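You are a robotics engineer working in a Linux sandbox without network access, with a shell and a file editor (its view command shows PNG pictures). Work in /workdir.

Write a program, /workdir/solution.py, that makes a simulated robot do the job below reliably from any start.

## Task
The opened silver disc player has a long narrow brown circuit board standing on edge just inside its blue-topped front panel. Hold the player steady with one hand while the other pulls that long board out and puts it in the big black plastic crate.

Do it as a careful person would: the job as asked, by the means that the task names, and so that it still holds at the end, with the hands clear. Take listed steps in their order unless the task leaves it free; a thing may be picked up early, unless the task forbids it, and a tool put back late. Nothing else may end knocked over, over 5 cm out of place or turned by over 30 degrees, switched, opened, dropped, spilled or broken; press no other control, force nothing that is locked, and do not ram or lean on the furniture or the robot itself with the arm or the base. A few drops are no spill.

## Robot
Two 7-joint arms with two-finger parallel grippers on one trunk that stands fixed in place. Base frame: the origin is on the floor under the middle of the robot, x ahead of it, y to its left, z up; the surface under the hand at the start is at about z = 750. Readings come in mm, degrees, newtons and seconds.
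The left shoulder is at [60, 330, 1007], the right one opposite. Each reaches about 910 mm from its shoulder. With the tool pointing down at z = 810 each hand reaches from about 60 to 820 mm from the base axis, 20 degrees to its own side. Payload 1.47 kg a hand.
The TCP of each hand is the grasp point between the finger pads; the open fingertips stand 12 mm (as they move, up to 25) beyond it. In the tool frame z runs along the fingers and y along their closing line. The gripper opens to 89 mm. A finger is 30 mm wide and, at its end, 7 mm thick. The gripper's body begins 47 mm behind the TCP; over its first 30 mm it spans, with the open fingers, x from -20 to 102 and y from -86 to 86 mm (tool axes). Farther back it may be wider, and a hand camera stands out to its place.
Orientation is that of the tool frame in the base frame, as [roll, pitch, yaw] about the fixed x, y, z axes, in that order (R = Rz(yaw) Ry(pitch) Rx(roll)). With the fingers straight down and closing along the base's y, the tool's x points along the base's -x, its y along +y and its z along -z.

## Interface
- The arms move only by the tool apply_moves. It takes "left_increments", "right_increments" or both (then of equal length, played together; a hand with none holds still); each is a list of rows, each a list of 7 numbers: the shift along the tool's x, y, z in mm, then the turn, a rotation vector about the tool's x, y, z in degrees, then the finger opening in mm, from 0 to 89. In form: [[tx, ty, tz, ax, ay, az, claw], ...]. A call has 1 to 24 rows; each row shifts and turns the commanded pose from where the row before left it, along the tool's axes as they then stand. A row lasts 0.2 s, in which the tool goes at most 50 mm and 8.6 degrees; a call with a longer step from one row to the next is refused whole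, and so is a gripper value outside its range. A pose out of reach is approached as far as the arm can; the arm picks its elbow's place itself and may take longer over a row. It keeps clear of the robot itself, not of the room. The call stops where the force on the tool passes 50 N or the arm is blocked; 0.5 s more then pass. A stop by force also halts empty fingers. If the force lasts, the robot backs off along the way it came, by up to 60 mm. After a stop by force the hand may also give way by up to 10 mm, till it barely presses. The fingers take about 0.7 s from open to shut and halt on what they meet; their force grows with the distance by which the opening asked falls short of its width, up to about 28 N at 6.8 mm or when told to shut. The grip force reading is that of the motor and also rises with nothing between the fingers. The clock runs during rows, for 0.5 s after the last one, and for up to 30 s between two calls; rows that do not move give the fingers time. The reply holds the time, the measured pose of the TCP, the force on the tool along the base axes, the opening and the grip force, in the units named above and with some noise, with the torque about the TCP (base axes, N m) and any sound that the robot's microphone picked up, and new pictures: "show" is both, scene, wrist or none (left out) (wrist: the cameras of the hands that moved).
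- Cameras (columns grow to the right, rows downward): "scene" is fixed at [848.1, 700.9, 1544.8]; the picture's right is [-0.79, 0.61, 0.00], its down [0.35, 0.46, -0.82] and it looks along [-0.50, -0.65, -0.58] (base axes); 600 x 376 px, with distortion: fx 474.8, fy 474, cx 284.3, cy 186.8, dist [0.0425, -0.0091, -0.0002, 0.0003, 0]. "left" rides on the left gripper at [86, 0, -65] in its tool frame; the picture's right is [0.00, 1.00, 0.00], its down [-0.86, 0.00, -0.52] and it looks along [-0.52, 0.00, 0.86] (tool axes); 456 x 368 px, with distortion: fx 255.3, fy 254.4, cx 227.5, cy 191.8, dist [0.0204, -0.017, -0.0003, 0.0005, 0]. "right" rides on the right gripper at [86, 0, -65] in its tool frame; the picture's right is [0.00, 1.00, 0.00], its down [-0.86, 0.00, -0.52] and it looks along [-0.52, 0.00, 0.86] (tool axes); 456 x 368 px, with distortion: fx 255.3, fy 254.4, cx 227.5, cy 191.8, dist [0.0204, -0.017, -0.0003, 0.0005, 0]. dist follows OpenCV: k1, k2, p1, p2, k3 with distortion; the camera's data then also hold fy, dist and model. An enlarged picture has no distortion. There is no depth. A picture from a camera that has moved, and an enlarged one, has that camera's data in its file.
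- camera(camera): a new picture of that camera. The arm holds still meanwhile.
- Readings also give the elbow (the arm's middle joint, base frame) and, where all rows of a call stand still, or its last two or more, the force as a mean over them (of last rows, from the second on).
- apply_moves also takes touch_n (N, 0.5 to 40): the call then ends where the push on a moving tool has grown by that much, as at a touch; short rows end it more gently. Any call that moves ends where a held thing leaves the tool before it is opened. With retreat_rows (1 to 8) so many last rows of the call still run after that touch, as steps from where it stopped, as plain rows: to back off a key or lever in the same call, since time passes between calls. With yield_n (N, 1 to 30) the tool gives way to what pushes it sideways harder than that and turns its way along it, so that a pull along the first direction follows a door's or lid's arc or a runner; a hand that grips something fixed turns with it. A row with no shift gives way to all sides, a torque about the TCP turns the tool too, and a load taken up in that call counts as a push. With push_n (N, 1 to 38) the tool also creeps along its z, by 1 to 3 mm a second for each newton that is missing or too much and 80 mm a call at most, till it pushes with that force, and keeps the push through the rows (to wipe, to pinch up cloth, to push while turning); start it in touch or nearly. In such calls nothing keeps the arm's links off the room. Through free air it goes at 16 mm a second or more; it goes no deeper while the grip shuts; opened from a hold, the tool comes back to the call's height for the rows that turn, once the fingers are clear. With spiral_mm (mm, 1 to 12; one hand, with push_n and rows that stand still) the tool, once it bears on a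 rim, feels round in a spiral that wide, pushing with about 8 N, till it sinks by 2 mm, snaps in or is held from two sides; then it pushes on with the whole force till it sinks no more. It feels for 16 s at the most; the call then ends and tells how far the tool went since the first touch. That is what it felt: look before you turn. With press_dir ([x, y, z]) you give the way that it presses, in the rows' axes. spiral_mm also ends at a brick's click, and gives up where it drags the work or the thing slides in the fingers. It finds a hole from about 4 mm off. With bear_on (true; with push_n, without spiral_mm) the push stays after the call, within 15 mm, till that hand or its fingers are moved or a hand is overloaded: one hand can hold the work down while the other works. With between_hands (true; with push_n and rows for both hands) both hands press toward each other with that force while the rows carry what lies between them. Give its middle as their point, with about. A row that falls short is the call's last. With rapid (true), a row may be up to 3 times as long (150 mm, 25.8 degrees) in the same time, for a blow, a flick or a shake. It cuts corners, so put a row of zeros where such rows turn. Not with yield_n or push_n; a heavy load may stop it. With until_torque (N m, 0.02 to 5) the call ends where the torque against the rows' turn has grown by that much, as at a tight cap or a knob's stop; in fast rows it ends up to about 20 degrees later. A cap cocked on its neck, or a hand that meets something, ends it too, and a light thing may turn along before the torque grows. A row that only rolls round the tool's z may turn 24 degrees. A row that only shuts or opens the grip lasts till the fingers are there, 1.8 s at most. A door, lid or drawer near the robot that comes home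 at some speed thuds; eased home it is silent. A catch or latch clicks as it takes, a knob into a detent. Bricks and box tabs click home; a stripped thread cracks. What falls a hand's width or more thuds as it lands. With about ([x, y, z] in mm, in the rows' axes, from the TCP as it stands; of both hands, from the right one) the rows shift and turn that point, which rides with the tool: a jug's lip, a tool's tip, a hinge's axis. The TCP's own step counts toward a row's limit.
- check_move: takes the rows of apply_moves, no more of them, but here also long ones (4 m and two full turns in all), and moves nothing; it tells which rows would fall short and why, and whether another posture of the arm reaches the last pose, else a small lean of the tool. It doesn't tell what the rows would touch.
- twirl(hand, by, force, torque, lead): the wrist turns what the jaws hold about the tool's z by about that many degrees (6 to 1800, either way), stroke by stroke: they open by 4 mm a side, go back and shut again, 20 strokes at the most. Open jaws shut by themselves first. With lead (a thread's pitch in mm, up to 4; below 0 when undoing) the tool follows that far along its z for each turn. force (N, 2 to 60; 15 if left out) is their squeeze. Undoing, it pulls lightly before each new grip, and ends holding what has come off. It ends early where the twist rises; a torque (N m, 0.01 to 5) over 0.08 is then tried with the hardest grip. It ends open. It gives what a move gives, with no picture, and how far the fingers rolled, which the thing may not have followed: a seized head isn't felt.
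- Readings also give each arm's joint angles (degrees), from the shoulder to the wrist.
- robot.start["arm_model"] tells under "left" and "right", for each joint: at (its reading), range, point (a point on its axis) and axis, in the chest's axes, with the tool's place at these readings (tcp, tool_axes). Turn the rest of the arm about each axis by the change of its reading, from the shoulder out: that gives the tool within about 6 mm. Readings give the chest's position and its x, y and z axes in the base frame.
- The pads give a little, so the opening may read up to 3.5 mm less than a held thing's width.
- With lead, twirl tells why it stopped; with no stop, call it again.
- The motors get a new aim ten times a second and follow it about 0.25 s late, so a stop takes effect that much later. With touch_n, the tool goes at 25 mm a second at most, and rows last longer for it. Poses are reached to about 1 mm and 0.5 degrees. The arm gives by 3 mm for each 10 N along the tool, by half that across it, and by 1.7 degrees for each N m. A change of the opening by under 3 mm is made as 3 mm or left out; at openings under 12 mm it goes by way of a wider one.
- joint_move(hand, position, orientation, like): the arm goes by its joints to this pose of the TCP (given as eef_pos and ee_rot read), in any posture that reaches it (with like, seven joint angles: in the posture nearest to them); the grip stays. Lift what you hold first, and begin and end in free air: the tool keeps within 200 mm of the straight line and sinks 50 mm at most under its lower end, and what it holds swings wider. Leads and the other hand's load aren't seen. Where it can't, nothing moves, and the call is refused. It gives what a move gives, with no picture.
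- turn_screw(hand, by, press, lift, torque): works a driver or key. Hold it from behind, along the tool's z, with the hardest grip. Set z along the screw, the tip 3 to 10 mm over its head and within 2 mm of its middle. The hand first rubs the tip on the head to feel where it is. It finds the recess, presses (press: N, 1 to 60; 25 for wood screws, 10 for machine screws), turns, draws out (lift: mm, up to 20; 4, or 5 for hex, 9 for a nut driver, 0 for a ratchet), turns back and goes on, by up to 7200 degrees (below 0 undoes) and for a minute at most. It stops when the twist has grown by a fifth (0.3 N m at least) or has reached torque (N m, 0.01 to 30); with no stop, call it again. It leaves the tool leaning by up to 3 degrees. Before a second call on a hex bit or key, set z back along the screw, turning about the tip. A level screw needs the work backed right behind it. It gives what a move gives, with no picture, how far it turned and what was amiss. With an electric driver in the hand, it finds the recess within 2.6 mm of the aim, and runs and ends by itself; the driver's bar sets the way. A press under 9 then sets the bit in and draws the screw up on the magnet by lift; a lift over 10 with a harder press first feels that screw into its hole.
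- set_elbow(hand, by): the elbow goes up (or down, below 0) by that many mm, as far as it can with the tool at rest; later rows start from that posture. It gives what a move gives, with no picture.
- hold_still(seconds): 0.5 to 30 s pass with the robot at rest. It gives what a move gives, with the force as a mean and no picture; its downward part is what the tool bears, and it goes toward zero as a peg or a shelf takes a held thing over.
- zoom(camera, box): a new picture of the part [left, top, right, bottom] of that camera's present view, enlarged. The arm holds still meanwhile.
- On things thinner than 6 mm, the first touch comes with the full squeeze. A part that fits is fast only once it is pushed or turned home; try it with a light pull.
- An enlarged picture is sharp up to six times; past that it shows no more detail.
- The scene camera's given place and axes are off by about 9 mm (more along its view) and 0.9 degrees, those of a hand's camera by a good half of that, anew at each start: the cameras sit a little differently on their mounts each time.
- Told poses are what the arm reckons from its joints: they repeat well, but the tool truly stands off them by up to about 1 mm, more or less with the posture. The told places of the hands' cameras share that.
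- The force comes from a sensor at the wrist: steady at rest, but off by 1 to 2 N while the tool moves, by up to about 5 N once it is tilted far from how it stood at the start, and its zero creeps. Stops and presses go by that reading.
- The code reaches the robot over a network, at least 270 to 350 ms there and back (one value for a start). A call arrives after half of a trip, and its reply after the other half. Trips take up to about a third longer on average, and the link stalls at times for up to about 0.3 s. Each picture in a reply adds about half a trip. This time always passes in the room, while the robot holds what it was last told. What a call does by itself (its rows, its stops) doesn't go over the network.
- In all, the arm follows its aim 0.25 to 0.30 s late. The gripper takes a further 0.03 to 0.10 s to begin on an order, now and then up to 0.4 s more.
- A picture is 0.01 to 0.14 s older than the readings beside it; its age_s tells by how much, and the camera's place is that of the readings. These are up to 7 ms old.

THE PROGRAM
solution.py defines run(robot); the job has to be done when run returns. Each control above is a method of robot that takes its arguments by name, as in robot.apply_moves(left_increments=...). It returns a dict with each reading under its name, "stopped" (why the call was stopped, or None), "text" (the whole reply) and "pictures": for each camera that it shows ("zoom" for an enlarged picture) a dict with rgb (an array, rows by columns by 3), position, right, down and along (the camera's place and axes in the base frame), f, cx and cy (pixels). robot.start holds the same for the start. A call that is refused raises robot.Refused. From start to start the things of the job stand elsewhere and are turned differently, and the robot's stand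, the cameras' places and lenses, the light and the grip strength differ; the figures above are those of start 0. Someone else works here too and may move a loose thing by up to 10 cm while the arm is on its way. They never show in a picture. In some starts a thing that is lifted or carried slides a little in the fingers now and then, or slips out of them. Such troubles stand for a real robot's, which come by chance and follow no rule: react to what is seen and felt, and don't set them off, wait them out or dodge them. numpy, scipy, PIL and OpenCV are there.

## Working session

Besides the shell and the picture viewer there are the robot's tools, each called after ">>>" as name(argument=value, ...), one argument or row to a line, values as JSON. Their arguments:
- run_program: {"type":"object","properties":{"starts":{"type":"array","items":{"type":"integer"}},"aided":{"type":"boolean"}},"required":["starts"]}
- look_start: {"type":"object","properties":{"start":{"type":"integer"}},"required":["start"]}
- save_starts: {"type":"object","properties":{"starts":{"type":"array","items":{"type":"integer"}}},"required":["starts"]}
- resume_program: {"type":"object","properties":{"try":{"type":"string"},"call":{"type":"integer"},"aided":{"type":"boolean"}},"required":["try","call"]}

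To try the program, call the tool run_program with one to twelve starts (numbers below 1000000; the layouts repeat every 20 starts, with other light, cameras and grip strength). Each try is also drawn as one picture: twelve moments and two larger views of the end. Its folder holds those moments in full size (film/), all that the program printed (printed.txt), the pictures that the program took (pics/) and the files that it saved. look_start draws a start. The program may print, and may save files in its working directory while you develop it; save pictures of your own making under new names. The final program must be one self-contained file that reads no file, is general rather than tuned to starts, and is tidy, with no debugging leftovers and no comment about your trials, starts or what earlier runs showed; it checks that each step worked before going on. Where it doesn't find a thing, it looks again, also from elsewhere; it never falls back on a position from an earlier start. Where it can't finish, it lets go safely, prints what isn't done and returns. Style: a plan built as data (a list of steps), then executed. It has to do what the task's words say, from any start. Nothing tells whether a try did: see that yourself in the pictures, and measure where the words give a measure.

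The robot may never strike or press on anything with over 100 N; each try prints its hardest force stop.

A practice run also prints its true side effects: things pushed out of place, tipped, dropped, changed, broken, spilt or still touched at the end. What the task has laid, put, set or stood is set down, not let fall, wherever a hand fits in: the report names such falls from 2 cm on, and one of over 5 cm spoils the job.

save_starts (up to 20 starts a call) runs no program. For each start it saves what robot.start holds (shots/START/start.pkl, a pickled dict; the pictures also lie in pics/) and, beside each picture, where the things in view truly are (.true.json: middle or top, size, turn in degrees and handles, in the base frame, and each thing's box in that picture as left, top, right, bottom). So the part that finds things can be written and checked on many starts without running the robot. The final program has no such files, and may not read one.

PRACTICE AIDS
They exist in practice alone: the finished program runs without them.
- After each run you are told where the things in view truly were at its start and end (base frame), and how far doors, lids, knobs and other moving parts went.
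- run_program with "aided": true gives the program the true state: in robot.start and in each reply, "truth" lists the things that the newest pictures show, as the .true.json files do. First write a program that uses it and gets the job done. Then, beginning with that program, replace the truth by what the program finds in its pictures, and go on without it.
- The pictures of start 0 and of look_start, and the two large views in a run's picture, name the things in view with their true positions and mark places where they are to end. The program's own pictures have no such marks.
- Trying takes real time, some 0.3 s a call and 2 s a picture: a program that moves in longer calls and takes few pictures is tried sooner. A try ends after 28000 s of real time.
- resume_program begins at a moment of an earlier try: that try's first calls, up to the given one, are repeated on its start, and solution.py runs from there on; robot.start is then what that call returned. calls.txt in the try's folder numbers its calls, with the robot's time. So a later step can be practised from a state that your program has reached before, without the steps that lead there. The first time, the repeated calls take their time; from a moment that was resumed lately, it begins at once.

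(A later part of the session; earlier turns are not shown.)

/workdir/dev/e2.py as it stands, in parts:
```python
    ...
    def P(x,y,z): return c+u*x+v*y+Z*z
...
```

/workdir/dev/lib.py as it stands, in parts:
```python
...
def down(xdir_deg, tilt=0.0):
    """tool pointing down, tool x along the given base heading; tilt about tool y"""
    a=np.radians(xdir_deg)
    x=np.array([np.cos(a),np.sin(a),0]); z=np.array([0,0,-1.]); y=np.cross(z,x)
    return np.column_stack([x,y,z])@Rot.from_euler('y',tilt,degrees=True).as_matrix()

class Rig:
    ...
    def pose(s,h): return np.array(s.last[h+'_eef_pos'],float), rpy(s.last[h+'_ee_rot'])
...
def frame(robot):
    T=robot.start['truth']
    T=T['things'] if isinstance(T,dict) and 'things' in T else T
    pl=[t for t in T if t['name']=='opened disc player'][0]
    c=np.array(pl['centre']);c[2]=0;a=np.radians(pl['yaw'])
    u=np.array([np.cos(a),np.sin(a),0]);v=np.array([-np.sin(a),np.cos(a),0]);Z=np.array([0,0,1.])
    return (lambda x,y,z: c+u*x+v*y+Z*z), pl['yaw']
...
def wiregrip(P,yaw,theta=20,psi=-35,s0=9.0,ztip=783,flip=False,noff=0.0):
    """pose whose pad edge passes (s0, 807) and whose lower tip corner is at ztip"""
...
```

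>>> run_program(
  starts=[18,24,17],
  aided=true,
)

```text
start 18: the program ran to its end; ended at 40 s after 18 calls; force stops 0; side effects: disc player is still touched; long front panel board was let fall 4 cm into its place; picture: runs/011_start18/film.png
truly, at the start (base frame, mm): opened disc player middle [384.0, 238.0, 778.0], turned 124.0 degrees; long front panel board middle [433.0, 180.0, 781.0], turned 124.0 degrees; plastic crate middle [400.0, -183.0, 835.0], turned 180.0 degrees; white loom plug middle [278.0, 227.0, 770.0], turned 124.0 degrees; green logic board middle [281.0, 176.0, 766.0], turned 124.0 degrees; red wiring loom middle [334.0, 299.0, 772.0]
truly, at the end (base frame, mm): opened disc player middle [385.0, 239.0, 778.0], turned 124.0 degrees; long front panel board middle [416.0, 184.0, 786.0], turned 128.0 degrees; plastic crate middle [400.0, -183.0, 835.0], turned 180.0 degrees; power supply board middle [475.0, 311.0, 772.0], turned 124.0 degrees; red wiring loom middle [335.0, 299.0, 772.0]; tied cable bundle middle [390.0, 530.0, 756.0], turned 115.0 degrees; adapter cover middle [672.0, 116.0, 787.0], turned 85.0 degrees; white loom plug middle [279.0, 228.0, 770.0], turned 124.0 degrees; wall adapter middle [665.0, 109.0, 761.0], turned 85.0 degrees; green logic board middle [282.0, 177.0, 766.0], turned 124.0 degrees; video tape mechanism middle [733.0, 502.0, 807.0], turned 99.0 degrees; slim hard drive middle [906.0, 179.0, 788.0], turned -133.0 degrees; disc loader frame middle [921.0, 183.0, 765.0], turned -133.0 degrees; video recorder chassis middle [863.0, 522.0, 874.0], turned 99.0 degrees; medium transformer middle [630.0, -130.0, 774.0], turned 105.0 degrees; recorder main board middle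 [867.0, 518.0, 867.0], turned 99.0 degrees
[([433.0, 177.0, 825.0], 121.0, 19, [752.0, 898.0])]
10 None 4.5 [0.05, -0.03, -0.04] [([434.0, 177.0, 822.0], 125.0, 25, [745.0, 898.0])]
25 stopped in row 12 (right hand): the held thing left the tool; the commanded pose is now the measured one 0.0 [-0.01, -0.08, -0.03] [([416.0, 184.0, 786.0], 128.0, 48, [747.0, 825.0])]

start 24: the program ran to its end; ended at 42 s after 20 calls; force stops 0; side effects: disc player is still touched; front board is still touched; picture: runs/011_start24/film.png
truly, at the start (base frame, mm): opened disc player middle [384.0, 238.0, 778.0], turned 124.0 degrees; long front panel board middle [433.0, 180.0, 781.0], turned 124.0 degrees; plastic crate middle [400.0, -183.0, 835.0], turned 180.0 degrees; red wiring loom middle [334.0, 299.0, 772.0]; white loom plug middle [278.0, 227.0, 770.0], turned 124.0 degrees; power supply board middle [474.0, 310.0, 772.0], turned 124.0 degrees; green logic board middle [281.0, 176.0, 766.0], turned 124.0 degrees
truly, at the end (base frame, mm): opened disc player middle [385.0, 238.0, 778.0], turned 124.0 degrees; long front panel board middle [432.0, 157.0, 885.0], turned 123.0 degrees; plastic crate middle [400.0, -183.0, 835.0], turned 180.0 degrees; power supply board middle [475.0, 311.0, 772.0], turned 124.0 degrees; red wiring loom middle [335.0, 299.0, 772.0]; tied cable bundle middle [390.0, 530.0, 756.0], turned 115.0 degrees; adapter cover middle [672.0, 116.0, 787.0], turned 85.0 degrees; white loom plug middle [279.0, 227.0, 770.0], turned 124.0 degrees; wall adapter middle [665.0, 109.0, 761.0], turned 85.0 degrees; green logic board middle [282.0, 176.0, 766.0], turned 124.0 degrees; video tape mechanism middle [733.0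, 502.0, 807.0], turned 99.0 degrees; slim hard drive middle [906.0, 179.0, 788.0], turned -133.0 degrees; disc loader frame middle [921.0, 183.0, 765.0], turned -133.0 degrees; video recorder chassis middle [863.0, 522.0, 874.0], turned 99.0 degrees; medium transformer middle [630.0, -130.0, 774.0], turned 105.0 degrees
[([433.0, 156.0, 885.0], 123.0, 1, [853.0, 917.0])]
10 None 4.3 [0.01, -0.04, 0.0] [([432.0, 157.0, 885.0], 123.0, 1, [853.0, 917.0])]
25 None 4.3 [0.01, -0.09, -0.01] [([432.0, 157.0, 885.0], 123.0, 1, [854.0, 917.0])]
45 None 4.3 [0.05, -0.07, -0.01] [([432.0, 157.0, 885.0], 123.0, 1, [853.0, 917.0])]

start 17: the program ran to its end; ended at 45 s after 20 calls; force stops 0; side effects: disc player is still touched; front board is still touched; picture: runs/011_start17/film.png
truly, at the start (base frame, mm): opened disc player middle [384.0, 238.0, 778.0], turned 124.0 degrees; long front panel board middle [433.0, 180.0, 781.0], turned 124.0 degrees; plastic crate middle [400.0, -182.0, 835.0], turned -180.0 degrees; white loom plug middle [277.0, 227.0, 770.0], turned 124.0 degrees; red wiring loom middle [334.0, 299.0, 772.0]; green logic board middle [281.0, 176.0, 766.0], turned 124.0 degrees; power supply board middle [474.0, 310.0, 772.0], turned 124.0 degrees
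truly, at the end (base frame, mm): opened disc player middle [384.0, 239.0, 778.0], turned 124.0 degrees; long front panel board middle [431.0, 159.0, 879.0], turned 123.0 degrees; plastic crate middle [400.0, -182.0, 835.0], turned -180.0 degrees; power supply board middle [474.0, 311.0, 772.0], turned 124.0 degrees; red wiring loom middle [335.0, 299.0, 772.0]; tied cable bundle middle [390.0, 530.0, 756.0], turned 115.0 degrees; adapter cover middle [672.0, 116.0, 787.0], turned 85.0 degrees; white loom plug middle [278.0, 228.0, 770.0], turned 124.0 degrees; wall adapter middle [665.0, 109.0, 761.0], turned 85.0 degrees; green logic board middle [281.0, 177.0, 766.0], turned 124.0 degrees; video tape mechanism middle [733.0, 502.0, 807.0], turned 99.0 degrees; slim hard drive middle [906.0, 179.0, 788.0], turned -133.0 degrees; disc loader frame middle [921.0, 184.0, 765.0], turned -133.0 degrees; video recorder chassis middle [863.0, 522.0, 874.0], turned 99.0 degrees; medium transformer middle [630.0, -130.0, 774.0], turned 105.0 degrees
[([432.0, 156.0, 886.0], 124.0, 2, [853.0, 918.0])]
10 None 4.8 [0.04, 0.02, 0.04] [([432.0, 157.0, 885.0], 124.0, 1, [853.0, 917.0])]
25 None 4.5 [0.11, -0.03, 0.0] [([431.0, 159.0, 879.0], 123.0, 5, [847.0, 911.0])]
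45 None 4.5 [0.08, -0.01, 0.03] [([431.0, 159.0, 879.0], 123.0, 5, [847.0, 911.0])]
```

```bash
cd /workdir; python3 - <<'E'
import numpy as np
W=np.load('dev/wires.npy')
a=np.radians(-35);t=np.array([np.cos(a),np.sin(a),0]);n=np.array([-np.sin(a),np.cos(a),0])
o=np.array([-86,-153,0])
for i in range(0,121,8):
    print(i,[np.round([(w[i]-o)@t,(w[i]-o)@n,w[i][2]],1) for w in W])
E
cat > dev/e11.py <<'E'
import io,contextlib,json
def run(robot):
    g=Rig(robot); P,yaw=frame(robot)
    log=open('log.txt','w')
    def go(h,p,R,**kw):
        with contextlib.redirect_stdout(log): l=g.go(h,p,R,**kw)
        if l['stopped']: print('stop',np.round(g.pose(h)[0]-p,1),l[h+'_force'])
        return l
    def grip(h,c):
        with contextlib.redirect_stdout(log): g.grip(h,c)
    RL=down(yaw+90)
    go('left',P(101,-125,900),RL,claw=16)
    go('left',P(101,-125,830),RL)
    go('left',P(101,-125,790),RL,touch_n=4); grip('left',0)
    g.last=robot.apply_moves(left_increments=[[0,0,1.5,0,0,0,0]]*2)
    go('right',P(-120,-20,1050),down(180),claw=89)
    def still(R):
        l=robot.hold_still(seconds=2); return np.round(R.T@l['right_force'],1),np.round(R.T@l['right_moment'],2),l['right_gripper_width']
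    for th,s0,zt,psi in [(25,10,783,-35),(25,7,779,-35),(25,13,783,-35),(25,10,783,-28),(25,10,783,-42),(10,10,779,-35),(10,14,779,-35)]:
        p,R=wiregrip(P,yaw,theta=th,s0=s0,ztip=zt,psi=psi)
        go('right',p-R[:,2]*50,R)
        go('right',p-R[:,2]*35,R,claw=14)
        go('right',p,R,touch_n=4); z=still(R); grip('right',0)
        print((th,s0,zt,psi),'zero',z,'shut',still(R))
        c=R.T@(P(-86,-153,798)+down(yaw+psi)[:,0]*20-p); c[1]=0
        for a in (2.5,-5,2.5):
            l=g.last=robot.apply_moves(right_increments=[[0,0,0,0,a/3,0,0]]*3,about=[float(v) for v in c])
            print('   ',a,still(R),'POP' if 'pop' in l['text'] else '')
        grip('right',14); go('right',p-R[:,2]*50,R)
E
cat dev/lib.py dev/e11.py > solution.py
```

```text
0 [array([ -0.9,   1.6, 789.4]), array([  1.4,  -1.7, 789.4])]
8 [array([ -1.1,   1.6, 795. ]), array([  1.2,  -2. , 795.8])]
16 [array([ -1. ,   1.5, 800. ]), array([  1.5,  -2.1, 801.5])]
24 [array([-4.000e-01,  1.400e+00,  8.036e+02]), array([  3. ,  -2. , 805.5])]
32 [array([  0.9,   1.3, 805.8]), array([  5.7,  -1.8, 807.3])]
40 [array([  2.8,   1.3, 807. ]), array([  9.6,  -1.9, 806.9])]
48 [array([  5.2,   1.3, 807.4]), array([ 14.1,  -2.6, 804.4])]
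56 [array([  8.4,   1.4, 807. ]), array([ 17.9,  -3. , 801.9])]
64 [array([ 12.8,   1.6, 805.4]), array([ 19.7,  -2.1, 801.8])]
72 [array([ 17.9,   1.7, 802.3]), array([ 1.990e+01, -3.000e-01,  8.036e+02])]
80 [array([ 22.3,   1.6, 797.3]), array([ 20.5,   1.1, 803.9])]
88 [array([ 24.8,   1.2, 790.2]), array([ 23.3,   1.2, 799.9])]
96 [array([2.55e+01, 7.00e-01, 7.82e+02]), array([2.630e+01, 3.000e-01, 7.921e+02])]
104 [array([ 24.8,   0. , 773.7]), array([ 27.3,  -0.8, 781.9])]
112 [array([ 2.310e+01, -7.000e-01,  7.657e+02]), array([ 25.6,  -1.8, 770.2])]
120 [array([ 21. ,  -1.5, 757.9]), array([ 22.4,  -2.8, 757.9])]
```

>>> run_program(
  starts=[23],
  aided=true,
)

```text
start 23: the program ran to its end; ended at 211 s after 104 calls; force stops 0; side effects: disc player is still touched; picture: runs/012_start23/film.png
truly, at the start (base frame, mm): opened disc player middle [384.0, 188.0, 778.0], turned 124.0 degrees; long front panel board middle [433.0, 130.0, 781.0], turned 124.0 degrees; plastic crate middle [400.0, -233.0, 835.0], turned 180.0 degrees; white loom plug middle [278.0, 177.0, 770.0], turned 124.0 degrees; red wiring loom middle [334.0, 249.0, 772.0]; green logic board middle [281.0, 126.0, 766.0], turned 124.0 degrees; power supply board middle [474.0, 260.0, 772.0], turned 124.0 degrees
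truly, at the end (base frame, mm): opened disc player middle [384.0, 188.0, 778.0], turned 124.0 degrees; long front panel board middle [433.0, 130.0, 783.0], turned 124.0 degrees; plastic crate middle [400.0, -233.0, 835.0], turned 180.0 degrees; power supply board middle [474.0, 260.0, 772.0], turned 124.0 degrees; red wiring loom middle [335.0, 249.0, 772.0]; tied cable bundle middle [390.0, 480.0, 756.0], turned 115.0 degrees; adapter cover middle [672.0, 66.0, 787.0], turned 85.0 degrees; wall adapter middle [665.0, 59.0, 761.0], turned 85.0 degrees; white loom plug middle [278.0, 177.0, 770.0], turned 124.0 degrees; green logic board middle [281.0, 126.0, 766.0], turned 124.0 degrees; video tape mechanism middle [733.0, 452.0, 807.0], turned 99.0 degrees; slim hard drive middle [906.0, 129.0, 788.0], turned -133.0 degrees; video recorder chassis middle [863.0, 472.0, 874.0], turned 99.0 degrees; disc loader frame middle [921.0, 133.0, 765.0], turned -133.0 degrees; medium transformer middle [630.0, -180.0, 774.0], turned 105.0 degrees; recorder main board middle [867.0, 468.0, 867.0], turned 99.0 degrees
  0.03]), 13.7) shut (array([-0.9, -2.7, -0.1]), array([-0.21,  0.1 ,  0.08]), 4.3)
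    2.5 (array([ 0.4, -3.1, -0. ]), array([-0.17, -0.26,  0.1 ]), 4.3) 
    -5 (array([-0.9, -3.9, -0.5]), array([-0.23,  0.24,  0.06]), 4.3) 
    2.5 (array([ 0.8, -2.2,  0.9]), array([-0.13, -0.21,  0.05]), 4.3) 
(25, 7, 779, -35) zero (array([-0.1, -0.1,  0.2]), array([0.01, 0.04, 0.03]), 13.9) shut (array([-0.5,  0.2, -0. ]), array([-0.2 ,  0.04,  0.01]), 4.8)
    2.5 (array([ 1.6, -0. ,  0.2]), array([-0.28, -0.27,  0.04]), 4.8) 
    -5 (array([-2.1, -1.7, -0.7]), array([-0.19,  0.33, -0.  ]), 4.8) 
    2.5 (array([1.4, 0.3, 0.2]), array([-0.26, -0.21,  0.08]), 4.8) 
(25, 13, 783, -35) zero (array([-0.4,  0. ,  0.4]), array([0.02, 0.09, 0.03]), 13.9) shut (array([2.5, 0.8, 0.2]), array([-0.35,  0.14,  0.04]), 4.3)
    2.5 (array([ 1.9, -0.2, -1.9]), array([-0.27, -0.2 ,  0.07]), 4.3) 
    -5 (array([ 0.3, -2. , -1.2]), array([-0.33,  0.16,  0.06]), 4.3) 
    2.5 (array([ 2.5, -0.3,  0.8]), array([-0.36, -0.13,  0.11]), 4.3) 
(25, 10, 783, -28) zero (array([-0.3, -0.1,  0.1]), array([0.01, 0.08, 0.04]), 13.9) shut (array([-1.2,  2.2, -0.4]), array([-0.7 ,  0.1 ,  0.19]), 6.0)
    2.5 (array([-0. ,  5.1,  0.4]), array([-0.66, -0.17,  0.24]), 5.5) POP
    -5 (array([0.4, 4.2, 0.5]), array([-0.67,  0.1 ,  0.15]), 5.5) 
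    2.5 (array([1.9, 6.5, 1.3]), array([-0.63, -0.14,  0.2 ]), 5.2) 
(25, 10, 783, -42) zero (array([-0.1, -0.2,  0.2]), array([-0.01,  0.05,  0.03]), 13.9) shut (array([ 0.9, -2.6,  0.5]), array([ 0.34,  0.07, -0.09]), 5.2)
    2.5 (array([-0.6, -3.1, -1.2]), array([ 0.37, -0.07, -0.13]), 5.5) 
    -5 (array([ 1.8, -3.9,  1.3]), array([ 0.23,  0.25, -0.03]), 5.2) 
    2.5 (array([ 0.5, -4.1, -0.2]), array([ 0.32,  0.07, -0.08]), 5.2) 
(10, 10, 779, -35) zero (array([-0.6, -0.4,  0.4]), array([-0.04,  0.12,  0.01]), 13.9) shut (array([-2. , -1.6,  0.1]), array([-0.22,  0.08,  0.01]), 4.3)
    2.5 (array([2.7, 1.7, 0.9]), array([-0.13, -0.25, -0.05]), 4.3) 
    -5 (array([ 1. , -0.8,  0.5]), array([-0.09,  0.13, -0.01]), 4.3) 
    2.5 (array([-0.3, -0.4,  0.5]), array([-0.09,  0.12,  0.  ]), 4.3) 
(10, 14, 779, -35) zero (array([-0.7, -0.2, -0.1]), array([-0.01,  0.12,  0.02]), 13.9) shut (array([-0.5, -0.6,  0.5]), array([-0.12,  0.13, -0.  ]), 4.0)
    2.5 (array([2.2, 0.7, 0.6]), array([-0.17, -0.16,  0.03]), 4.3) 
    -5 (array([ 0.1, -0.4,  0.2]), array([-0.06,  0.08,  0.02]), 4.3) 
    2.5 (array([ 1.8, -1.8,  0.7]), array([-0.08,  0.11,  0.03]), 4.3)
```

```bash
cd /workdir; cat > dev/e12.py <<'E'
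import io,contextlib,json
def run(robot):
    g=Rig(robot); P,yaw=frame(robot)
    T=robot.start['truth']; T=T['things'] if isinstance(T,dict) else T
    cr=np.array([t for t in T if t['name']=='plastic crate'][0]['centre'])
    log=open('log.txt','w')
    class Lost(Exception): pass
    def go(h,p,R,**kw):
        with contextlib.redirect_stdout(log): l=g.go(h,p,R,**kw)
        if l['stopped'] and 'left the tool' in l['stopped']:
            print('SLIP t',l['time'],g.pose(h)[0],l['stopped'][:25]); raise Lost
        return l
    def grip(h,c):
        with contextlib.redirect_stdout(log): g.grip(h,c)
    def shot(h,n):
        r=robot.camera(camera=h); p=r['pictures'][h]; p['tcp']=g.pose('right'); p['truth']=r.get('truth')
        pickle.dump(p,open(n+'.pkl','wb')); return p
    def board(n):
        T=shot('right',n)['truth']; T=T['things'] if isinstance(T,dict) else T
        q,Q=g.pose('right')
        for t in T:
            if 'panel b' in t['name']: print(n,np.round(Q.T@(t['centre']-q)),t['tilt'],'F',np.round(Q.T@g.last['right_force']),end=' | ')
    go('right',[cr[0]+60,cr[1]-40,1100],down(180))
    RL=down(yaw+90)
    go('left',P(101,-125,900),RL,claw=16)
    go('left',P(101,-125,830),RL)
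    go('left',P(101,-125,790),RL,touch_n=4); grip('left',0)
    g.last=robot.apply_moves(left_increments=[[0,0,1.5,0,0,0,0]]*2)
    go('right',P(-120,-20,1050),down(180),claw=89)
    p,R=wiregrip(P,yaw,theta=25,s0=8.5,ztip=780,psi=-38)
    go('right',p-R[:,2]*130,R)
    go('right',p-R[:,2]*35,R,claw=14)
    go('right',p,R,touch_n=4); grip('right',0); board('a')
    u=P(1,0,0)-P(0,0,0)
    try:
        go('right',p+[0,0,12]+u*.5,R,step=1.5); board('b')
        go('right',p+[0,0,30]+u*3,R,step=5)
        go('right',p+[0,0,75]+u*4,R,step=10); board('c')
        roll=Rot.from_rotvec((P(0,1,0)-P(0,0,0))*-12,degrees=True).as_matrix()
        R2=Rot.from_euler('z',-1,degrees=True).as_matrix()@roll@R
        go('right',p+[-10,-70,210],R2,step=20); board('d')
        q=np.array([cr[0]+135,cr[1]+70,p[2]+210])
        go('right',q,R2,step=20); board('e')
        q[2]=p[2]+125; go('right',q,R2,touch_n=3); board('f')
        q=np.array([cr[0]+98,cr[1]+56,p[2]+100]); go('right',q,R2,touch_n=3)
        q[2]=p[2]-20; go('right',q,R2,touch_n=2.5); board('g'); print(g.pose('right')[0][2])
        grip('right',24)
        q=g.pose('right')[0]; go('right',q-R2[:,2]*40,R2,touch_n=4); go('right',q-R2[:,2]*40+[0,0,150],R2,step=20)
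    except Lost:
        q,Q=g.pose('right'); go('right',[q[0]-20,q[1]-20,1020],Q,claw=89)
        for i,(d,h) in enumerate([((-120,-100),180),((-60,-60),130)]):
            go('right',[q[0]+d[0],q[1]+d[1],1050],down(h,15)); shot('right',f'S{i}')
        shot('scene','Ss')
    grip('left',18); go('left',P(101,-125,950),RL,step=20)
E
cat dev/lib.py dev/e12.py > solution.py
```

```text
(no output)
```

>>> run_program(
  starts=[14,15,17,18,25,26,27,28],
  aided=true,
)

```text
start 14: the program ran to its end; ended at 47 s after 26 calls; force stops 0; side effects: front board was dropped, not set down; long front panel board was let fall 10 cm into its place; picture: runs/013_start14/film.png
truly, at the start (base frame, mm): opened disc player middle [384.0, 238.0, 778.0], turned 124.0 degrees; long front panel board middle [433.0, 180.0, 781.0], turned 124.0 degrees; plastic crate middle [400.0, -183.0, 835.0], turned 180.0 degrees; white loom plug middle [278.0, 227.0, 770.0], turned 124.0 degrees; green logic board middle [281.0, 176.0, 766.0], turned 124.0 degrees; red wiring loom middle [334.0, 299.0, 772.0]; power supply board middle [474.0, 310.0, 772.0], turned 124.0 degrees
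truly, at the end (base frame, mm): opened disc player middle [385.0, 239.0, 778.0], turned 124.0 degrees; long front panel board middle [425.0, 188.0, 775.0], turned 124.0 degrees; plastic crate middle [400.0, -183.0, 835.0], turned 180.0 degrees; power supply board middle [475.0, 311.0, 772.0], turned 124.0 degrees; red wiring loom middle [336.0, 299.0, 772.0]; tied cable bundle middle [390.0, 530.0, 756.0], turned 115.0 degrees; white loom plug middle [279.0, 228.0, 770.0], turned 124.0 degrees; adapter cover middle [672.0, 116.0, 787.0], turned 85.0 degrees; green logic board middle [282.0, 177.0, 766.0], turned 124.0 degrees; video tape mechanism middle [733.0, 502.0, 807.0], turned 99.0 degrees; wall adapter middle [665.0, 109.0, 761.0], turned 85.0 degrees; video recorder chassis middle [863.0, 522.0, 874.0], turned 99.0 degrees; medium transformer middle [630.0, -130.0, 774.0], turned 105.0 degrees
a [-106. -120.  -17.] 0 F [-0. -1. -0.] | b [ -91. -129.  -23.] 3 F [ 1. -2. -6.] | c [ -92. -128.  -23.] 4 F [-0.  0.  1.] | SLIP t 33.2 [554.  241.8 952.6] stopped in row 5 (right h

start 15: the program ran to its end; ended at 65 s after 31 calls; force stops 0; side effects: none; picture: runs/013_start15/film.png
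truly, at the start (base frame, mm): opened disc player middle [384.0, 238.0, 778.0], turned 124.0 degrees; long front panel board middle [433.0, 180.0, 781.0], turned 124.0 degrees; plastic crate middle [400.0, -183.0, 835.0], turned 180.0 degrees; white loom plug middle [278.0, 227.0, 770.0], turned 124.0 degrees; red wiring loom middle [334.0, 299.0, 772.0]; green logic board middle [281.0, 176.0, 766.0], turned 124.0 degrees
truly, at the end (base frame, mm): opened disc player middle [385.0, 238.0, 778.0], turned 124.0 degrees; long front panel board middle [371.0, -219.0, 774.0], turned 98.0 degrees; plastic crate middle [400.0, -183.0, 835.0], turned -180.0 degrees; power supply board middle [475.0, 310.0, 772.0], turned 124.0 degrees; red wiring loom middle [336.0, 299.0, 772.0]; tied cable bundle middle [390.0, 530.0, 756.0], turned 115.0 degrees; medium transformer middle [630.0, -130.0, 774.0], turned 105.0 degrees; white loom plug middle [278.0, 228.0, 770.0], turned 124.0 degrees; small transformer middle [660.0, -230.0, 767.0], turned 70.0 degrees; green logic board middle [281.0, 177.0, 766.0], turned 124.0 degrees; video tape mechanism middle [733.0, 502.0, 807.0], turned 99.0 degrees; case screw middle [716.0, -211.0, 753.0], turned -140.0 degrees; medium heat sink middle [670.0, -330.0, 765.0], turned 100.0 degrees; case screw middle [710.0, -265.0, 753.0], turned -20.0 degrees; case screw middle [742.0, -184.0, 753.0], turned 165.0 degrees; case screw middle [740.0, -238.0, 753.0], turned 110.0 degrees
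a [-108. -119.  -20.] 0 F [ 1. -2.  0.] | b [ -96. -127.  -22.] 2 F [ 1. -1.  0.] | c [ -96. -126.  -22.] 3 F [-0.  0.  0.] | d [ -97. -126.  -19.] 16 F [-1.  0.  1.] | e [ -98. -126.  -17.] 16 F [-0. -0.  0.] | f [ -99. -127.  -18.] 16 F [-0. -0.  0.] | g [ -98. -127.  -18.] 15 F [-0. -0. -1.] | 817.1

start 17: the program ran to its end; ended at 66 s after 31 calls; force stops 0; side effects: none; picture: runs/013_start17/film.png
truly, at the start (base frame, mm): opened disc player middle [384.0, 238.0, 778.0], turned 124.0 degrees; long front panel board middle [433.0, 180.0, 781.0], turned 124.0 degrees; plastic crate middle [400.0, -182.0, 835.0], turned -180.0 degrees; white loom plug middle [277.0, 227.0, 770.0], turned 124.0 degrees; red wiring loom middle [334.0, 299.0, 772.0]; green logic board middle [281.0, 176.0, 766.0], turned 124.0 degrees; power supply board middle [474.0, 310.0, 772.0], turned 124.0 degrees
truly, at the end (base frame, mm): opened disc player middle [384.0, 238.0, 778.0], turned 124.0 degrees; long front panel board middle [366.0, -213.0, 774.0], turned 101.0 degrees; plastic crate middle [400.0, -182.0, 835.0], turned -180.0 degrees; power supply board middle [474.0, 310.0, 772.0], turned 124.0 degrees; red wiring loom middle [335.0, 299.0, 772.0]; tied cable bundle middle [390.0, 530.0, 756.0], turned 115.0 degrees; medium transformer middle [630.0, -130.0, 774.0], turned 105.0 degrees; white loom plug middle [278.0, 228.0, 770.0], turned 124.0 degrees; small transformer middle [660.0, -230.0, 767.0], turned 70.0 degrees; green logic board middle [281.0, 177.0, 766.0], turned 124.0 degrees; video tape mechanism middle [733.0, 502.0, 807.0], turned 99.0 degrees; case screw middle [716.0, -210.0, 753.0], turned -140.0 degrees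; case screw middle [710.0, -265.0, 753.0], turned -20.0 degrees; medium heat sink middle [670.0, -330.0, 765.0], turned 100.0 degrees; case screw middle [742.0, -184.0, 753.0], turned 165.0 degrees; case screw middle [741.0, -238.0, 753.0], turned 110.0 degrees
a [-107. -120.  -19.] 0 F [ 2.  0. -0.] | b [-101. -124.  -21.] 1 F [-0.  0.  0.] | c [-100. -124.  -21.] 1 F [-0.  0.  1.] | d [ -99. -125.  -21.] 13 F [-0.  1. -0.] | e [ -98. -127.  -10.] 20 F [-0.  1.  0.] | f [ -99. -128.  -10.] 20 F [-0.  0. -0.] | g [ -97. -129.  -11.] 20 F [ 1.  2. -0.] | 816.3

start 18: the program ran to its end; ended at 43 s after 24 calls; force stops 0; side effects: front board was dropped, not set down; long front panel board was let fall 7 cm into its place; picture: runs/013_start18/film.png
truly, at the start (base frame, mm): opened disc player middle [384.0, 238.0, 778.0], turned 124.0 degrees; long front panel board middle [433.0, 180.0, 781.0], turned 124.0 degrees; plastic crate middle [400.0, -183.0, 835.0], turned 180.0 degrees; white loom plug middle [278.0, 227.0, 770.0], turned 124.0 degrees; green logic board middle [281.0, 176.0, 766.0], turned 124.0 degrees; red wiring loom middle [334.0, 299.0, 772.0]
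truly, at the end (base frame, mm): opened disc player middle [385.0, 239.0, 778.0], turned 124.0 degrees; long front panel board middle [430.0, 193.0, 781.0], turned 131.0 degrees; plastic crate middle [400.0, -183.0, 835.0], turned 180.0 degrees; power supply board middle [475.0, 311.0, 772.0], turned 124.0 degrees; red wiring loom middle [335.0, 299.0, 772.0]; tied cable bundle middle [390.0, 530.0, 756.0], turned 115.0 degrees; white loom plug middle [279.0, 228.0, 770.0], turned 124.0 degrees; adapter cover middle [672.0, 116.0, 787.0], turned 85.0 degrees; green logic board middle [282.0, 177.0, 766.0], turned 124.0 degrees; video tape mechanism middle [733.0, 502.0, 807.0], turned 99.0 degrees; wall adapter middle [665.0, 109.0, 761.0], turned 85.0 degrees; video recorder chassis middle [863.0, 522.0, 874.0], turned 99.0 degrees
a [-106. -120.  -20.] 0 F [-0. -3. -0.] | b [-105. -119.  -19.] 1 F [-3. -3. 11.] | SLIP t 32.1 [558.2 280.1 883.4] stopped in row 4 (right h

start 25: the program ran to its end; ended at 41 s after 23 calls; force stops 0; side effects: none; picture: runs/013_start25/film.png
truly, at the start (base frame, mm): opened disc player middle [384.0, 188.0, 778.0], turned 124.0 degrees; long front panel board middle [433.0, 130.0, 781.0], turned 124.0 degrees; plastic crate middle [400.0, -232.0, 835.0], turned -180.0 degrees; red wiring loom middle [334.0, 249.0, 772.0]; white loom plug middle [277.0, 177.0, 770.0], turned 124.0 degrees; green logic board middle [281.0, 126.0, 766.0], turned 124.0 degrees; power supply board middle [474.0, 260.0, 772.0], turned 124.0 degrees
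truly, at the end (base frame, mm): opened disc player middle [385.0, 189.0, 778.0], turned 124.0 degrees; long front panel board middle [427.0, 141.0, 775.0], turned 124.0 degrees; plastic crate middle [400.0, -232.0, 835.0], turned -180.0 degrees; power supply board middle [475.0, 261.0, 772.0], turned 124.0 degrees; red wiring loom middle [335.0, 249.0, 772.0]; tied cable bundle middle [390.0, 480.0, 756.0], turned 115.0 degrees; white loom plug middle [279.0, 178.0, 770.0], turned 124.0 degrees; green logic board middle [282.0, 127.0, 766.0], turned 124.0 degrees; adapter cover middle [672.0, 66.0, 787.0], turned 85.0 degrees; video tape mechanism middle [733.0, 452.0, 807.0], turned 99.0 degrees; wall adapter middle [665.0, 59.0, 761.0], turned 85.0 degrees; video recorder chassis middle [863.0, 472.0, 874.0], turned 99.0 degrees
a [-107. -120.  -19.] 0 F [-0. -1. -0.] | b [ -98. -126.  -22.] 2 F [-0. -0.  0.] | SLIP t 28.4 [558.5 228.6 838.6] stopped in row 4 (right h

start 26: the program ran to its end; ended at 63 s after 31 calls; force stops 0; side effects: none; picture: runs/013_start26/film.png
truly, at the start (base frame, mm): opened disc player middle [384.0, 238.0, 778.0], turned 124.0 degrees; long front panel board middle [433.0, 180.0, 781.0], turned 124.0 degrees; plastic crate middle [400.0, -183.0, 835.0], turned 180.0 degrees; red wiring loom middle [334.0, 299.0, 772.0]; white loom plug middle [278.0, 227.0, 770.0], turned 124.0 degrees; power supply board middle [474.0, 310.0, 772.0], turned 124.0 degrees; green logic board middle [281.0, 176.0, 766.0], turned 124.0 degrees
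truly, at the end (base frame, mm): opened disc player middle [386.0, 238.0, 778.0], turned 124.0 degrees; long front panel board middle [371.0, -223.0, 775.0], turned 134.0 degrees; plastic crate middle [400.0, -183.0, 835.0], turned -180.0 degrees; power supply board middle [476.0, 310.0, 772.0], turned 124.0 degrees; red wiring loom middle [336.0, 299.0, 772.0]; tied cable bundle middle [390.0, 530.0, 756.0], turned 115.0 degrees; medium transformer middle [630.0, -130.0, 774.0], turned 105.0 degrees; white loom plug middle [280.0, 228.0, 770.0], turned 124.0 degrees; small transformer middle [660.0, -230.0, 767.0], turned 70.0 degrees; green logic board middle [282.0, 177.0, 766.0], turned 124.0 degrees; video tape mechanism middle [733.0, 502.0, 807.0], turned 99.0 degrees; case screw middle [716.0, -211.0, 753.0], turned -140.0 degrees; medium heat sink middle [670.0, -330.0, 765.0], turned 100.0 degrees; case screw middle [710.0, -265.0, 753.0], turned -20.0 degrees; case screw middle [742.0, -184.0, 753.0], turned 165.0 degrees; case screw middle [740.0, -238.0, 753.0], turned 110.0 degrees
a [-106. -120.  -19.] 0 F [-0. -2. -0.] | b [ -96. -128.  -19.] 3 F [-2. -4. -3.] | c [ -92. -129.  -23.] 4 F [-0.  0.  0.] | d [ -93. -128.  -24.] 14 F [-0.  0. -0.] | e [ -94. -128.  -23.] 14 F [-0.  0.  0.] | f [ -94. -128.  -23.] 14 F [-0.  1.  0.] | g [ -95. -127.  -23.] 13 F [-0.  0. -0.] | 818.7

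start 27: the program ran to its end; ended at 64 s after 31 calls; force stops 0; side effects: none; picture: runs/013_start27/film.png
truly, at the start (base frame, mm): opened disc player middle [384.0, 188.0, 778.0], turned 124.0 degrees; long front panel board middle [433.0, 130.0, 781.0], turned 124.0 degrees; plastic crate middle [400.0, -233.0, 835.0], turned 180.0 degrees; white loom plug middle [278.0, 177.0, 770.0], turned 124.0 degrees; red wiring loom middle [334.0, 249.0, 772.0]; green logic board middle [281.0, 126.0, 766.0], turned 124.0 degrees; power supply board middle [474.0, 260.0, 772.0], turned 124.0 degrees
truly, at the end (base frame, mm): opened disc player middle [383.0, 188.0, 778.0], turned 124.0 degrees; long front panel board middle [368.0, -265.0, 774.0], turned 100.0 degrees; plastic crate middle [400.0, -233.0, 835.0], turned -180.0 degrees; power supply board middle [473.0, 260.0, 772.0], turned 124.0 degrees; red wiring loom middle [334.0, 248.0, 772.0]; tied cable bundle middle [390.0, 480.0, 756.0], turned 115.0 degrees; medium transformer middle [630.0, -180.0, 774.0], turned 105.0 degrees; white loom plug middle [277.0, 177.0, 770.0], turned 124.0 degrees; small transformer middle [660.0, -280.0, 767.0], turned 70.0 degrees; green logic board middle [280.0, 126.0, 766.0], turned 124.0 degrees; video tape mechanism middle [733.0, 452.0, 807.0], turned 99.0 degrees; case screw middle [716.0, -261.0, 753.0], turned -140.0 degrees; case screw middle [710.0, -315.0, 753.0], turned -20.0 degrees; medium heat sink middle [670.0, -380.0, 765.0], turned 100.0 degrees; case screw middle [742.0, -234.0, 753.0], turned 165.0 degrees; adapter cover middle [530.0, -510.0, 787.0], turned 102.0 degrees
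a [-105. -121.  -20.] 0 F [0. 3. 1.] | b [-101. -124.  -21.] 1 F [-0.  0.  1.] | c [-100. -125.  -21.] 1 F [-1.  1.  1.] | d [ -99. -125.  -20.] 13 F [-0.  0.  0.] | e [ -97. -126.  -16.] 16 F [-0.  0.  0.] | f [ -97. -127.  -16.] 16 F [-0.  0.  0.] | g [ -96. -127.  -17.] 16 F [ 0. -0. -1.] | 815.9

start 28: the program ran to its end; ended at 66 s after 31 calls; force stops 0; side effects: none; picture: runs/013_start28/film.png
truly, at the start (base frame, mm): opened disc player middle [384.0, 238.0, 778.0], turned 124.0 degrees; long front panel board middle [433.0, 180.0, 781.0], turned 124.0 degrees; plastic crate middle [400.0, -182.0, 835.0], turned -180.0 degrees; white loom plug middle [277.0, 227.0, 770.0], turned 124.0 degrees; green logic board middle [281.0, 176.0, 766.0], turned 124.0 degrees; red wiring loom middle [334.0, 299.0, 772.0]; power supply board middle [474.0, 310.0, 772.0], turned 124.0 degrees
truly, at the end (base frame, mm): opened disc player middle [386.0, 239.0, 778.0], turned 124.0 degrees; long front panel board middle [369.0, -215.0, 774.0], turned 99.0 degrees; plastic crate middle [400.0, -182.0, 835.0], turned -180.0 degrees; power supply board middle [476.0, 311.0, 772.0], turned 124.0 degrees; red wiring loom middle [336.0, 299.0, 772.0]; tied cable bundle middle [390.0, 530.0, 756.0], turned 115.0 degrees; medium transformer middle [630.0, -130.0, 774.0], turned 105.0 degrees; white loom plug middle [279.0, 228.0, 770.0], turned 124.0 degrees; small transformer middle [660.0, -230.0, 767.0], turned 70.0 degrees; green logic board middle [283.0, 177.0, 766.0], turned 124.0 degrees; video tape mechanism middle [733.0, 502.0, 807.0], turned 99.0 degrees; case screw middle [716.0, -210.0, 753.0], turned -140.0 degrees; case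 screw middle [710.0, -265.0, 753.0], turned -20.0 degrees; medium heat sink middle [670.0, -330.0, 765.0], turned 100.0 degrees; case screw middle [742.0, -184.0, 753.0], turned 165.0 degrees; case screw middle [741.0, -238.0, 753.0], turned 110.0 degrees
a [-106. -119.  -18.] 0 F [-1. -2. -0.] | b [ -93. -128.  -23.] 3 F [-0.  0.  0.] | c [ -93. -128.  -22.] 3 F [-1.  0.  1.] | d [ -93. -128.  -22.] 13 F [-0.  0.  0.] | e [ -93. -127.  -22.] 13 F [-0.  0.  0.] | f [ -93. -128.  -21.] 13 F [-0.  0.  0.] | g [ -94. -127.  -22.] 13 F [ 0.  0. -1.] | 818.5
```

```bash
cd /workdir; python3 - <<'E'
s=open('dev/e12.py').read()
s=s.replace("q[2]=p[2]+125; go('right',q,R2,touch_n=3); board('f')","grip('right',30); grip('right',30); raise Lost")
s=s.replace("        for i,(d,h) in enumerate([((-120,-100),180),((-60,-60),130)]):\n            go('right',[q[0]+d[0],q[1]+d[1],1050],down(h,15)); shot('right',f'S{i}')\n        shot('scene','Ss')\n","")
open('dev/e13.py','w').write(s)
E
cat dev/lib.py dev/e13.py > solution.py; sed -n 9,14p runs/013_start18/log.txt | cut -c1-150;  sed -n 9,14p runs/013_start25/log.txt | cut -c1-150; sed -n 9,14p runs/013_start14/log.txt | cut -c1-150
```

```text
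right at [560.2 276.6 807.1] err [-0.4  0.3 -1.9] 0.4 F [-0.4, 0.1, 0.5] M [0.0, -0.06, -0.03] w 13.6 J [51.2, 66.5, -9.5, 47.3, 30.9, 50.0, -53.9] el
right grip 5.1 26.6 F [-3.2, 0.0, 0.2] M [-0.03, 0.09, 0.15] [559.4, 276.4, 806.7]
right at [559.4 275.3 811.4] err [-0.9 -1.4 -9.6] 1.1 F [-3.0, 2.2, -11.5] M [-0.15, -0.16, 0.01] w 5.1 J [51.3, 66.2, -9.8, 46.7, 30.2, 51.4, -52.9] 
right at [561.7 279.1 849.4] err [ 2.8  0.3 10.4] 1.3 F [-0.4, -0.1, -0.3] M [0.04, -0.13, -0.03] w 4.5 J [50.8, 62.8, -9.0, 47.7, 30.6, 52.0, -53.0] 
STOP stopped in row 4 (right hand): the held thing left the tool; the commanded pose is now the measured one
right at [558.2 280.1 883.4] err [-0.2  0.5 -0.6] 0.4 F [-0.1, -0.3, -0.1] M [0.04, -0.04, -0.02] w 0.0 J [50.9, 62.2, -9.9, 42.8, 28.3, 58.1, -49.9] 
right at [561.  227.1 809.6] err [0.4 0.8 0.6] 0.4 F [-0.2, 0.3, -0.1] M [-0.02, -0.03, 0.0] w 13.6 J [60.8, 58.3, -27.9, 65.9, 53.9, 49.7, -69.4] elb
right grip 4.7 26.4 F [-1.2, -0.3, 0.0] M [0.01, 0.05, 0.13] [560.0, 227.0, 808.8]
right at [561.1 227.5 821.6] err [0.8 0.8 0.6] 0.5 F [0.0, 0.1, -0.3] M [0.04, -0.06, 0.02] w 4.3 J [61.1, 57.4, -28.5, 65.6, 52.7, 50.6, -68.6] elb [
STOP stopped in row 4 (right hand): the held thing left the tool; the commanded pose is now the measured one
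right at [558.5 228.6 838.6] err [-0.4 -0.2 -0.4] 0.3 F [0.0, 0.1, -0.1] M [-0.01, -0.01, 0.02] w 0.0 J [61.5, 55.7, -28.9, 65.9, 51.5, 51.8, -67.4] e
right at [ 537.7  208.5 1019.1] err [-0.8 -0.1 -0.9] 0.3 F [-0.1, 0.2, -0.4] M [0.02, -0.03, 0.01] w 88.7 J [63.5, 40.8, -34.2, 62.7, 42.7, 67.8, -58.
right at [560.7 276.7 809.9] err [0.1 0.4 0.9] 0.3 F [0.5, 0.0, 0.4] M [-0.03, 0.07, 0.03] w 14.1 J [51.4, 66.4, -10.1, 47.1, 32.0, 50.4, -54.0] elb [
right grip 5.2 26.4 F [-1.3, -0.2, 0.1] M [-0.02, 0.14, 0.16] [559.7, 276.3, 809.3]
right at [564.5 279.9 832.7] err [ 4.2  3.2 11.7] 1.2 F [-1.8, -1.3, 5.8] M [-0.11, -0.02, -0.03] w 4.4 J [51.4, 65.0, -10.5, 46.4, 31.5, 51.1, -53.3]
right at [556.4 277.2 827.3] err [ -2.5  -1.6 -11.7] 0.8 F [0.1, 0.0, -0.1] M [0.01, -0.03, 0.01] w 4.4 J [51.7, 64.7, -10.5, 47.0, 31.0, 52.7, -52.8]
right at [558.7 279.4 883.6] err [ 0.3 -0.2 -0.4] 0.7 F [0.2, 0.0, -0.9] M [0.05, -0.03, 0.01] w 4.4 J [50.8, 63.1, -10.6, 41.1, 29.0, 59.5, -50.1] el
STOP stopped in row 5 (right hand): the held thing left the tool; the commanded pose is now the measured one
```

>>> run_program(
  starts=[28,14,25],
  aided=true,
)

```text
start 28: the program ran to its end; ended at 50 s after 26 calls; force stops 0; side effects: front board was dropped, not set down; long front panel board was let fall 22 cm into its place; picture: runs/014_start28/film.png
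truly, at the start (base frame, mm): opened disc player middle [384.0, 238.0, 778.0], turned 124.0 degrees; long front panel board middle [433.0, 180.0, 781.0], turned 124.0 degrees; plastic crate middle [400.0, -182.0, 835.0], turned -180.0 degrees; white loom plug middle [277.0, 227.0, 770.0], turned 124.0 degrees; green logic board middle [281.0, 176.0, 766.0], turned 124.0 degrees; red wiring loom middle [334.0, 299.0, 772.0]; power supply board middle [474.0, 310.0, 772.0], turned 124.0 degrees
truly, at the end (base frame, mm): opened disc player middle [385.0, 238.0, 778.0], turned 124.0 degrees; long front panel board middle [418.0, -214.0, 775.0], turned 127.0 degrees; plastic crate middle [400.0, -182.0, 835.0], turned -180.0 degrees; power supply board middle [475.0, 311.0, 772.0], turned 124.0 degrees; red wiring loom middle [336.0, 299.0, 772.0]; tied cable bundle middle [390.0, 530.0, 756.0], turned 115.0 degrees; medium transformer middle [630.0, -130.0, 774.0], turned 105.0 degrees; white loom plug middle [279.0, 228.0, 770.0], turned 124.0 degrees; small transformer middle [660.0, -230.0, 767.0], turned 70.0 degrees; green logic board middle [282.0, 177.0, 766.0], turned 124.0 degrees; video tape mechanism middle [733.0, 502.0, 807.0], turned 99.0 degrees; case screw middle [716.0, -210.0, 753.0], turned -140.0 degrees; case screw middle [742.0, -184.0, 753.0], turned 165.0 degrees; case screw middle [710.0, -265.0, 753.0], turned -20.0 degrees; medium heat sink middle [670.0, -330.0, 765.0], turned 100.0 degrees; case screw middle [741.0, -238.0, 753.0], turned 110.0 degrees
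a [-106. -119.  -18.] 0 F [-1. -2. -0.] | b [ -93. -128.  -22.] 3 F [-0.  0.  0.] | c [ -92. -127.  -23.] 3 F [-0.  0.  0.] | d [ -92. -128.  -22.] 14 F [-0.  0.  0.] | e [ -92. -128.  -22.] 13 F [-0.  1.  0.] |

start 14: the program ran to its end; ended at 48 s after 26 calls; force stops 0; side effects: front board was dropped, not set down; long front panel board was let fall 21 cm into its place; picture: runs/014_start14/film.png
truly, at the start (base frame, mm): opened disc player middle [384.0, 238.0, 778.0], turned 124.0 degrees; long front panel board middle [433.0, 180.0, 781.0], turned 124.0 degrees; plastic crate middle [400.0, -183.0, 835.0], turned 180.0 degrees; white loom plug middle [278.0, 227.0, 770.0], turned 124.0 degrees; green logic board middle [281.0, 176.0, 766.0], turned 124.0 degrees; red wiring loom middle [334.0, 299.0, 772.0]; power supply board middle [474.0, 310.0, 772.0], turned 124.0 degrees
truly, at the end (base frame, mm): opened disc player middle [385.0, 239.0, 778.0], turned 124.0 degrees; long front panel board middle [422.0, -215.0, 775.0], turned 127.0 degrees; plastic crate middle [400.0, -182.0, 835.0], turned -180.0 degrees; power supply board middle [475.0, 311.0, 772.0], turned 124.0 degrees; red wiring loom middle [336.0, 299.0, 772.0]; tied cable bundle middle [390.0, 530.0, 756.0], turned 115.0 degrees; medium transformer middle [630.0, -130.0, 774.0], turned 105.0 degrees; white loom plug middle [279.0, 228.0, 770.0], turned 124.0 degrees; small transformer middle [660.0, -230.0, 767.0], turned 70.0 degrees; green logic board middle [282.0, 177.0, 766.0], turned 124.0 degrees; video tape mechanism middle [733.0, 502.0, 807.0], turned 99.0 degrees; case screw middle [716.0, -211.0, 753.0], turned -140.0 degrees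; case screw middle [742.0, -184.0, 753.0], turned 165.0 degrees; case screw middle [710.0, -265.0, 753.0], turned -20.0 degrees; medium heat sink middle [670.0, -330.0, 765.0], turned 100.0 degrees; case screw middle [740.0, -238.0, 753.0], turned 110.0 degrees
a [-106. -120.  -17.] 0 F [-0. -1. -0.] | b [ -91. -129.  -23.] 3 F [ 1. -2. -6.] | c [ -92. -128.  -23.] 4 F [-0.  0.  1.] | d [ -97. -127.  -17.] 16 F [-0.  0.  0.] | e [-100. -125.  -12.] 18 F [ 0. -0.  1.] |

start 25: the program ran to its end; ended at 43 s after 23 calls; force stops 0; side effects: none; picture: runs/014_start25/film.png
truly, at the start (base frame, mm): opened disc player middle [384.0, 188.0, 778.0], turned 124.0 degrees; long front panel board middle [433.0, 130.0, 781.0], turned 124.0 degrees; plastic crate middle [400.0, -232.0, 835.0], turned -180.0 degrees; red wiring loom middle [334.0, 249.0, 772.0]; white loom plug middle [277.0, 177.0, 770.0], turned 124.0 degrees; green logic board middle [281.0, 126.0, 766.0], turned 124.0 degrees; power supply board middle [474.0, 260.0, 772.0], turned 124.0 degrees
truly, at the end (base frame, mm): opened disc player middle [385.0, 189.0, 778.0], turned 124.0 degrees; long front panel board middle [403.0, -254.0, 775.0], turned 134.0 degrees; plastic crate middle [400.0, -232.0, 835.0], turned -180.0 degrees; power supply board middle [475.0, 261.0, 772.0], turned 124.0 degrees; red wiring loom middle [335.0, 249.0, 772.0]; tied cable bundle middle [390.0, 480.0, 756.0], turned 115.0 degrees; medium transformer middle [630.0, -180.0, 774.0], turned 105.0 degrees; white loom plug middle [278.0, 178.0, 770.0], turned 124.0 degrees; small transformer middle [660.0, -280.0, 767.0], turned 70.0 degrees; green logic board middle [282.0,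 127.0, 766.0], turned 124.0 degrees; video tape mechanism middle [733.0, 452.0, 807.0], turned 99.0 degrees; case screw middle [716.0, -260.0, 753.0], turned -140.0 degrees; case screw middle [742.0, -234.0, 753.0], turned 165.0 degrees; medium heat sink middle [670.0, -380.0, 765.0], turned 100.0 degrees; case screw middle [741.0, -288.0, 753.0], turned 110.0 degrees; adapter cover middle [672.0, 66.0, 787.0], turned 85.0 degrees
a [-107. -120.  -19.] 0 F [-0. -1. -0.] | b [ -98. -126.  -22.] 2 F [-0. -0.  0.] | c [ -98. -127.  -22.] 2 F [-0.  0.  0.] | d [ -98. -127.  -17.] 15 F [-1. -0.  1.] | SLIP t 37.6 [ 534.8 -162.7 1018.6] stopped in row 16 (right
```

```bash
cd /workdir; python3 - <<'E'
import pickle,numpy as np,cv2
ims=[]
for s in (14,18,25):
  row=[]
  for n in ('S0','S1'):
    p=pickle.load(open(f'runs/013_start{s}/{n}.pkl','rb'))
    im=cv2.resize(p['rgb'][:300],None,fx=1.6,fy=1.6,interpolation=cv2.INTER_CUBIC); cv2.putText(im,f'{s} {n}',(5,15),0,.5,(255,255,0),1); row.append(im)
    T=p['truth']; T=T['things'] if isinstance(T,dict) else T
  print([t for t in T if 'panel b' in t['name']])
  ims.append(np.hstack(row))
cv2.imwrite('dev/m.png',np.vstack(ims)[:,:,::-1])
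E
```

```text
[{'name': 'long front panel board', 'centre': [425.0, 188.0, 775.0], 'size': [25.0, 327.0, 56.0], 'yaw': 124.0, 'tilt': 46, 'foot_top_z': [747.0, 804.0]}]
[{'name': 'long front panel board', 'centre': [430.0, 193.0, 781.0], 'size': [25.0, 327.0, 56.0], 'yaw': 131.0, 'tilt': 64, 'foot_top_z': [749.0, 812.0]}]
[{'name': 'long front panel board', 'centre': [427.0, 141.0, 775.0], 'size': [25.0, 327.0, 56.0], 'yaw': 124.0, 'tilt': 46, 'foot_top_z': [747.0, 804.0]}]
```

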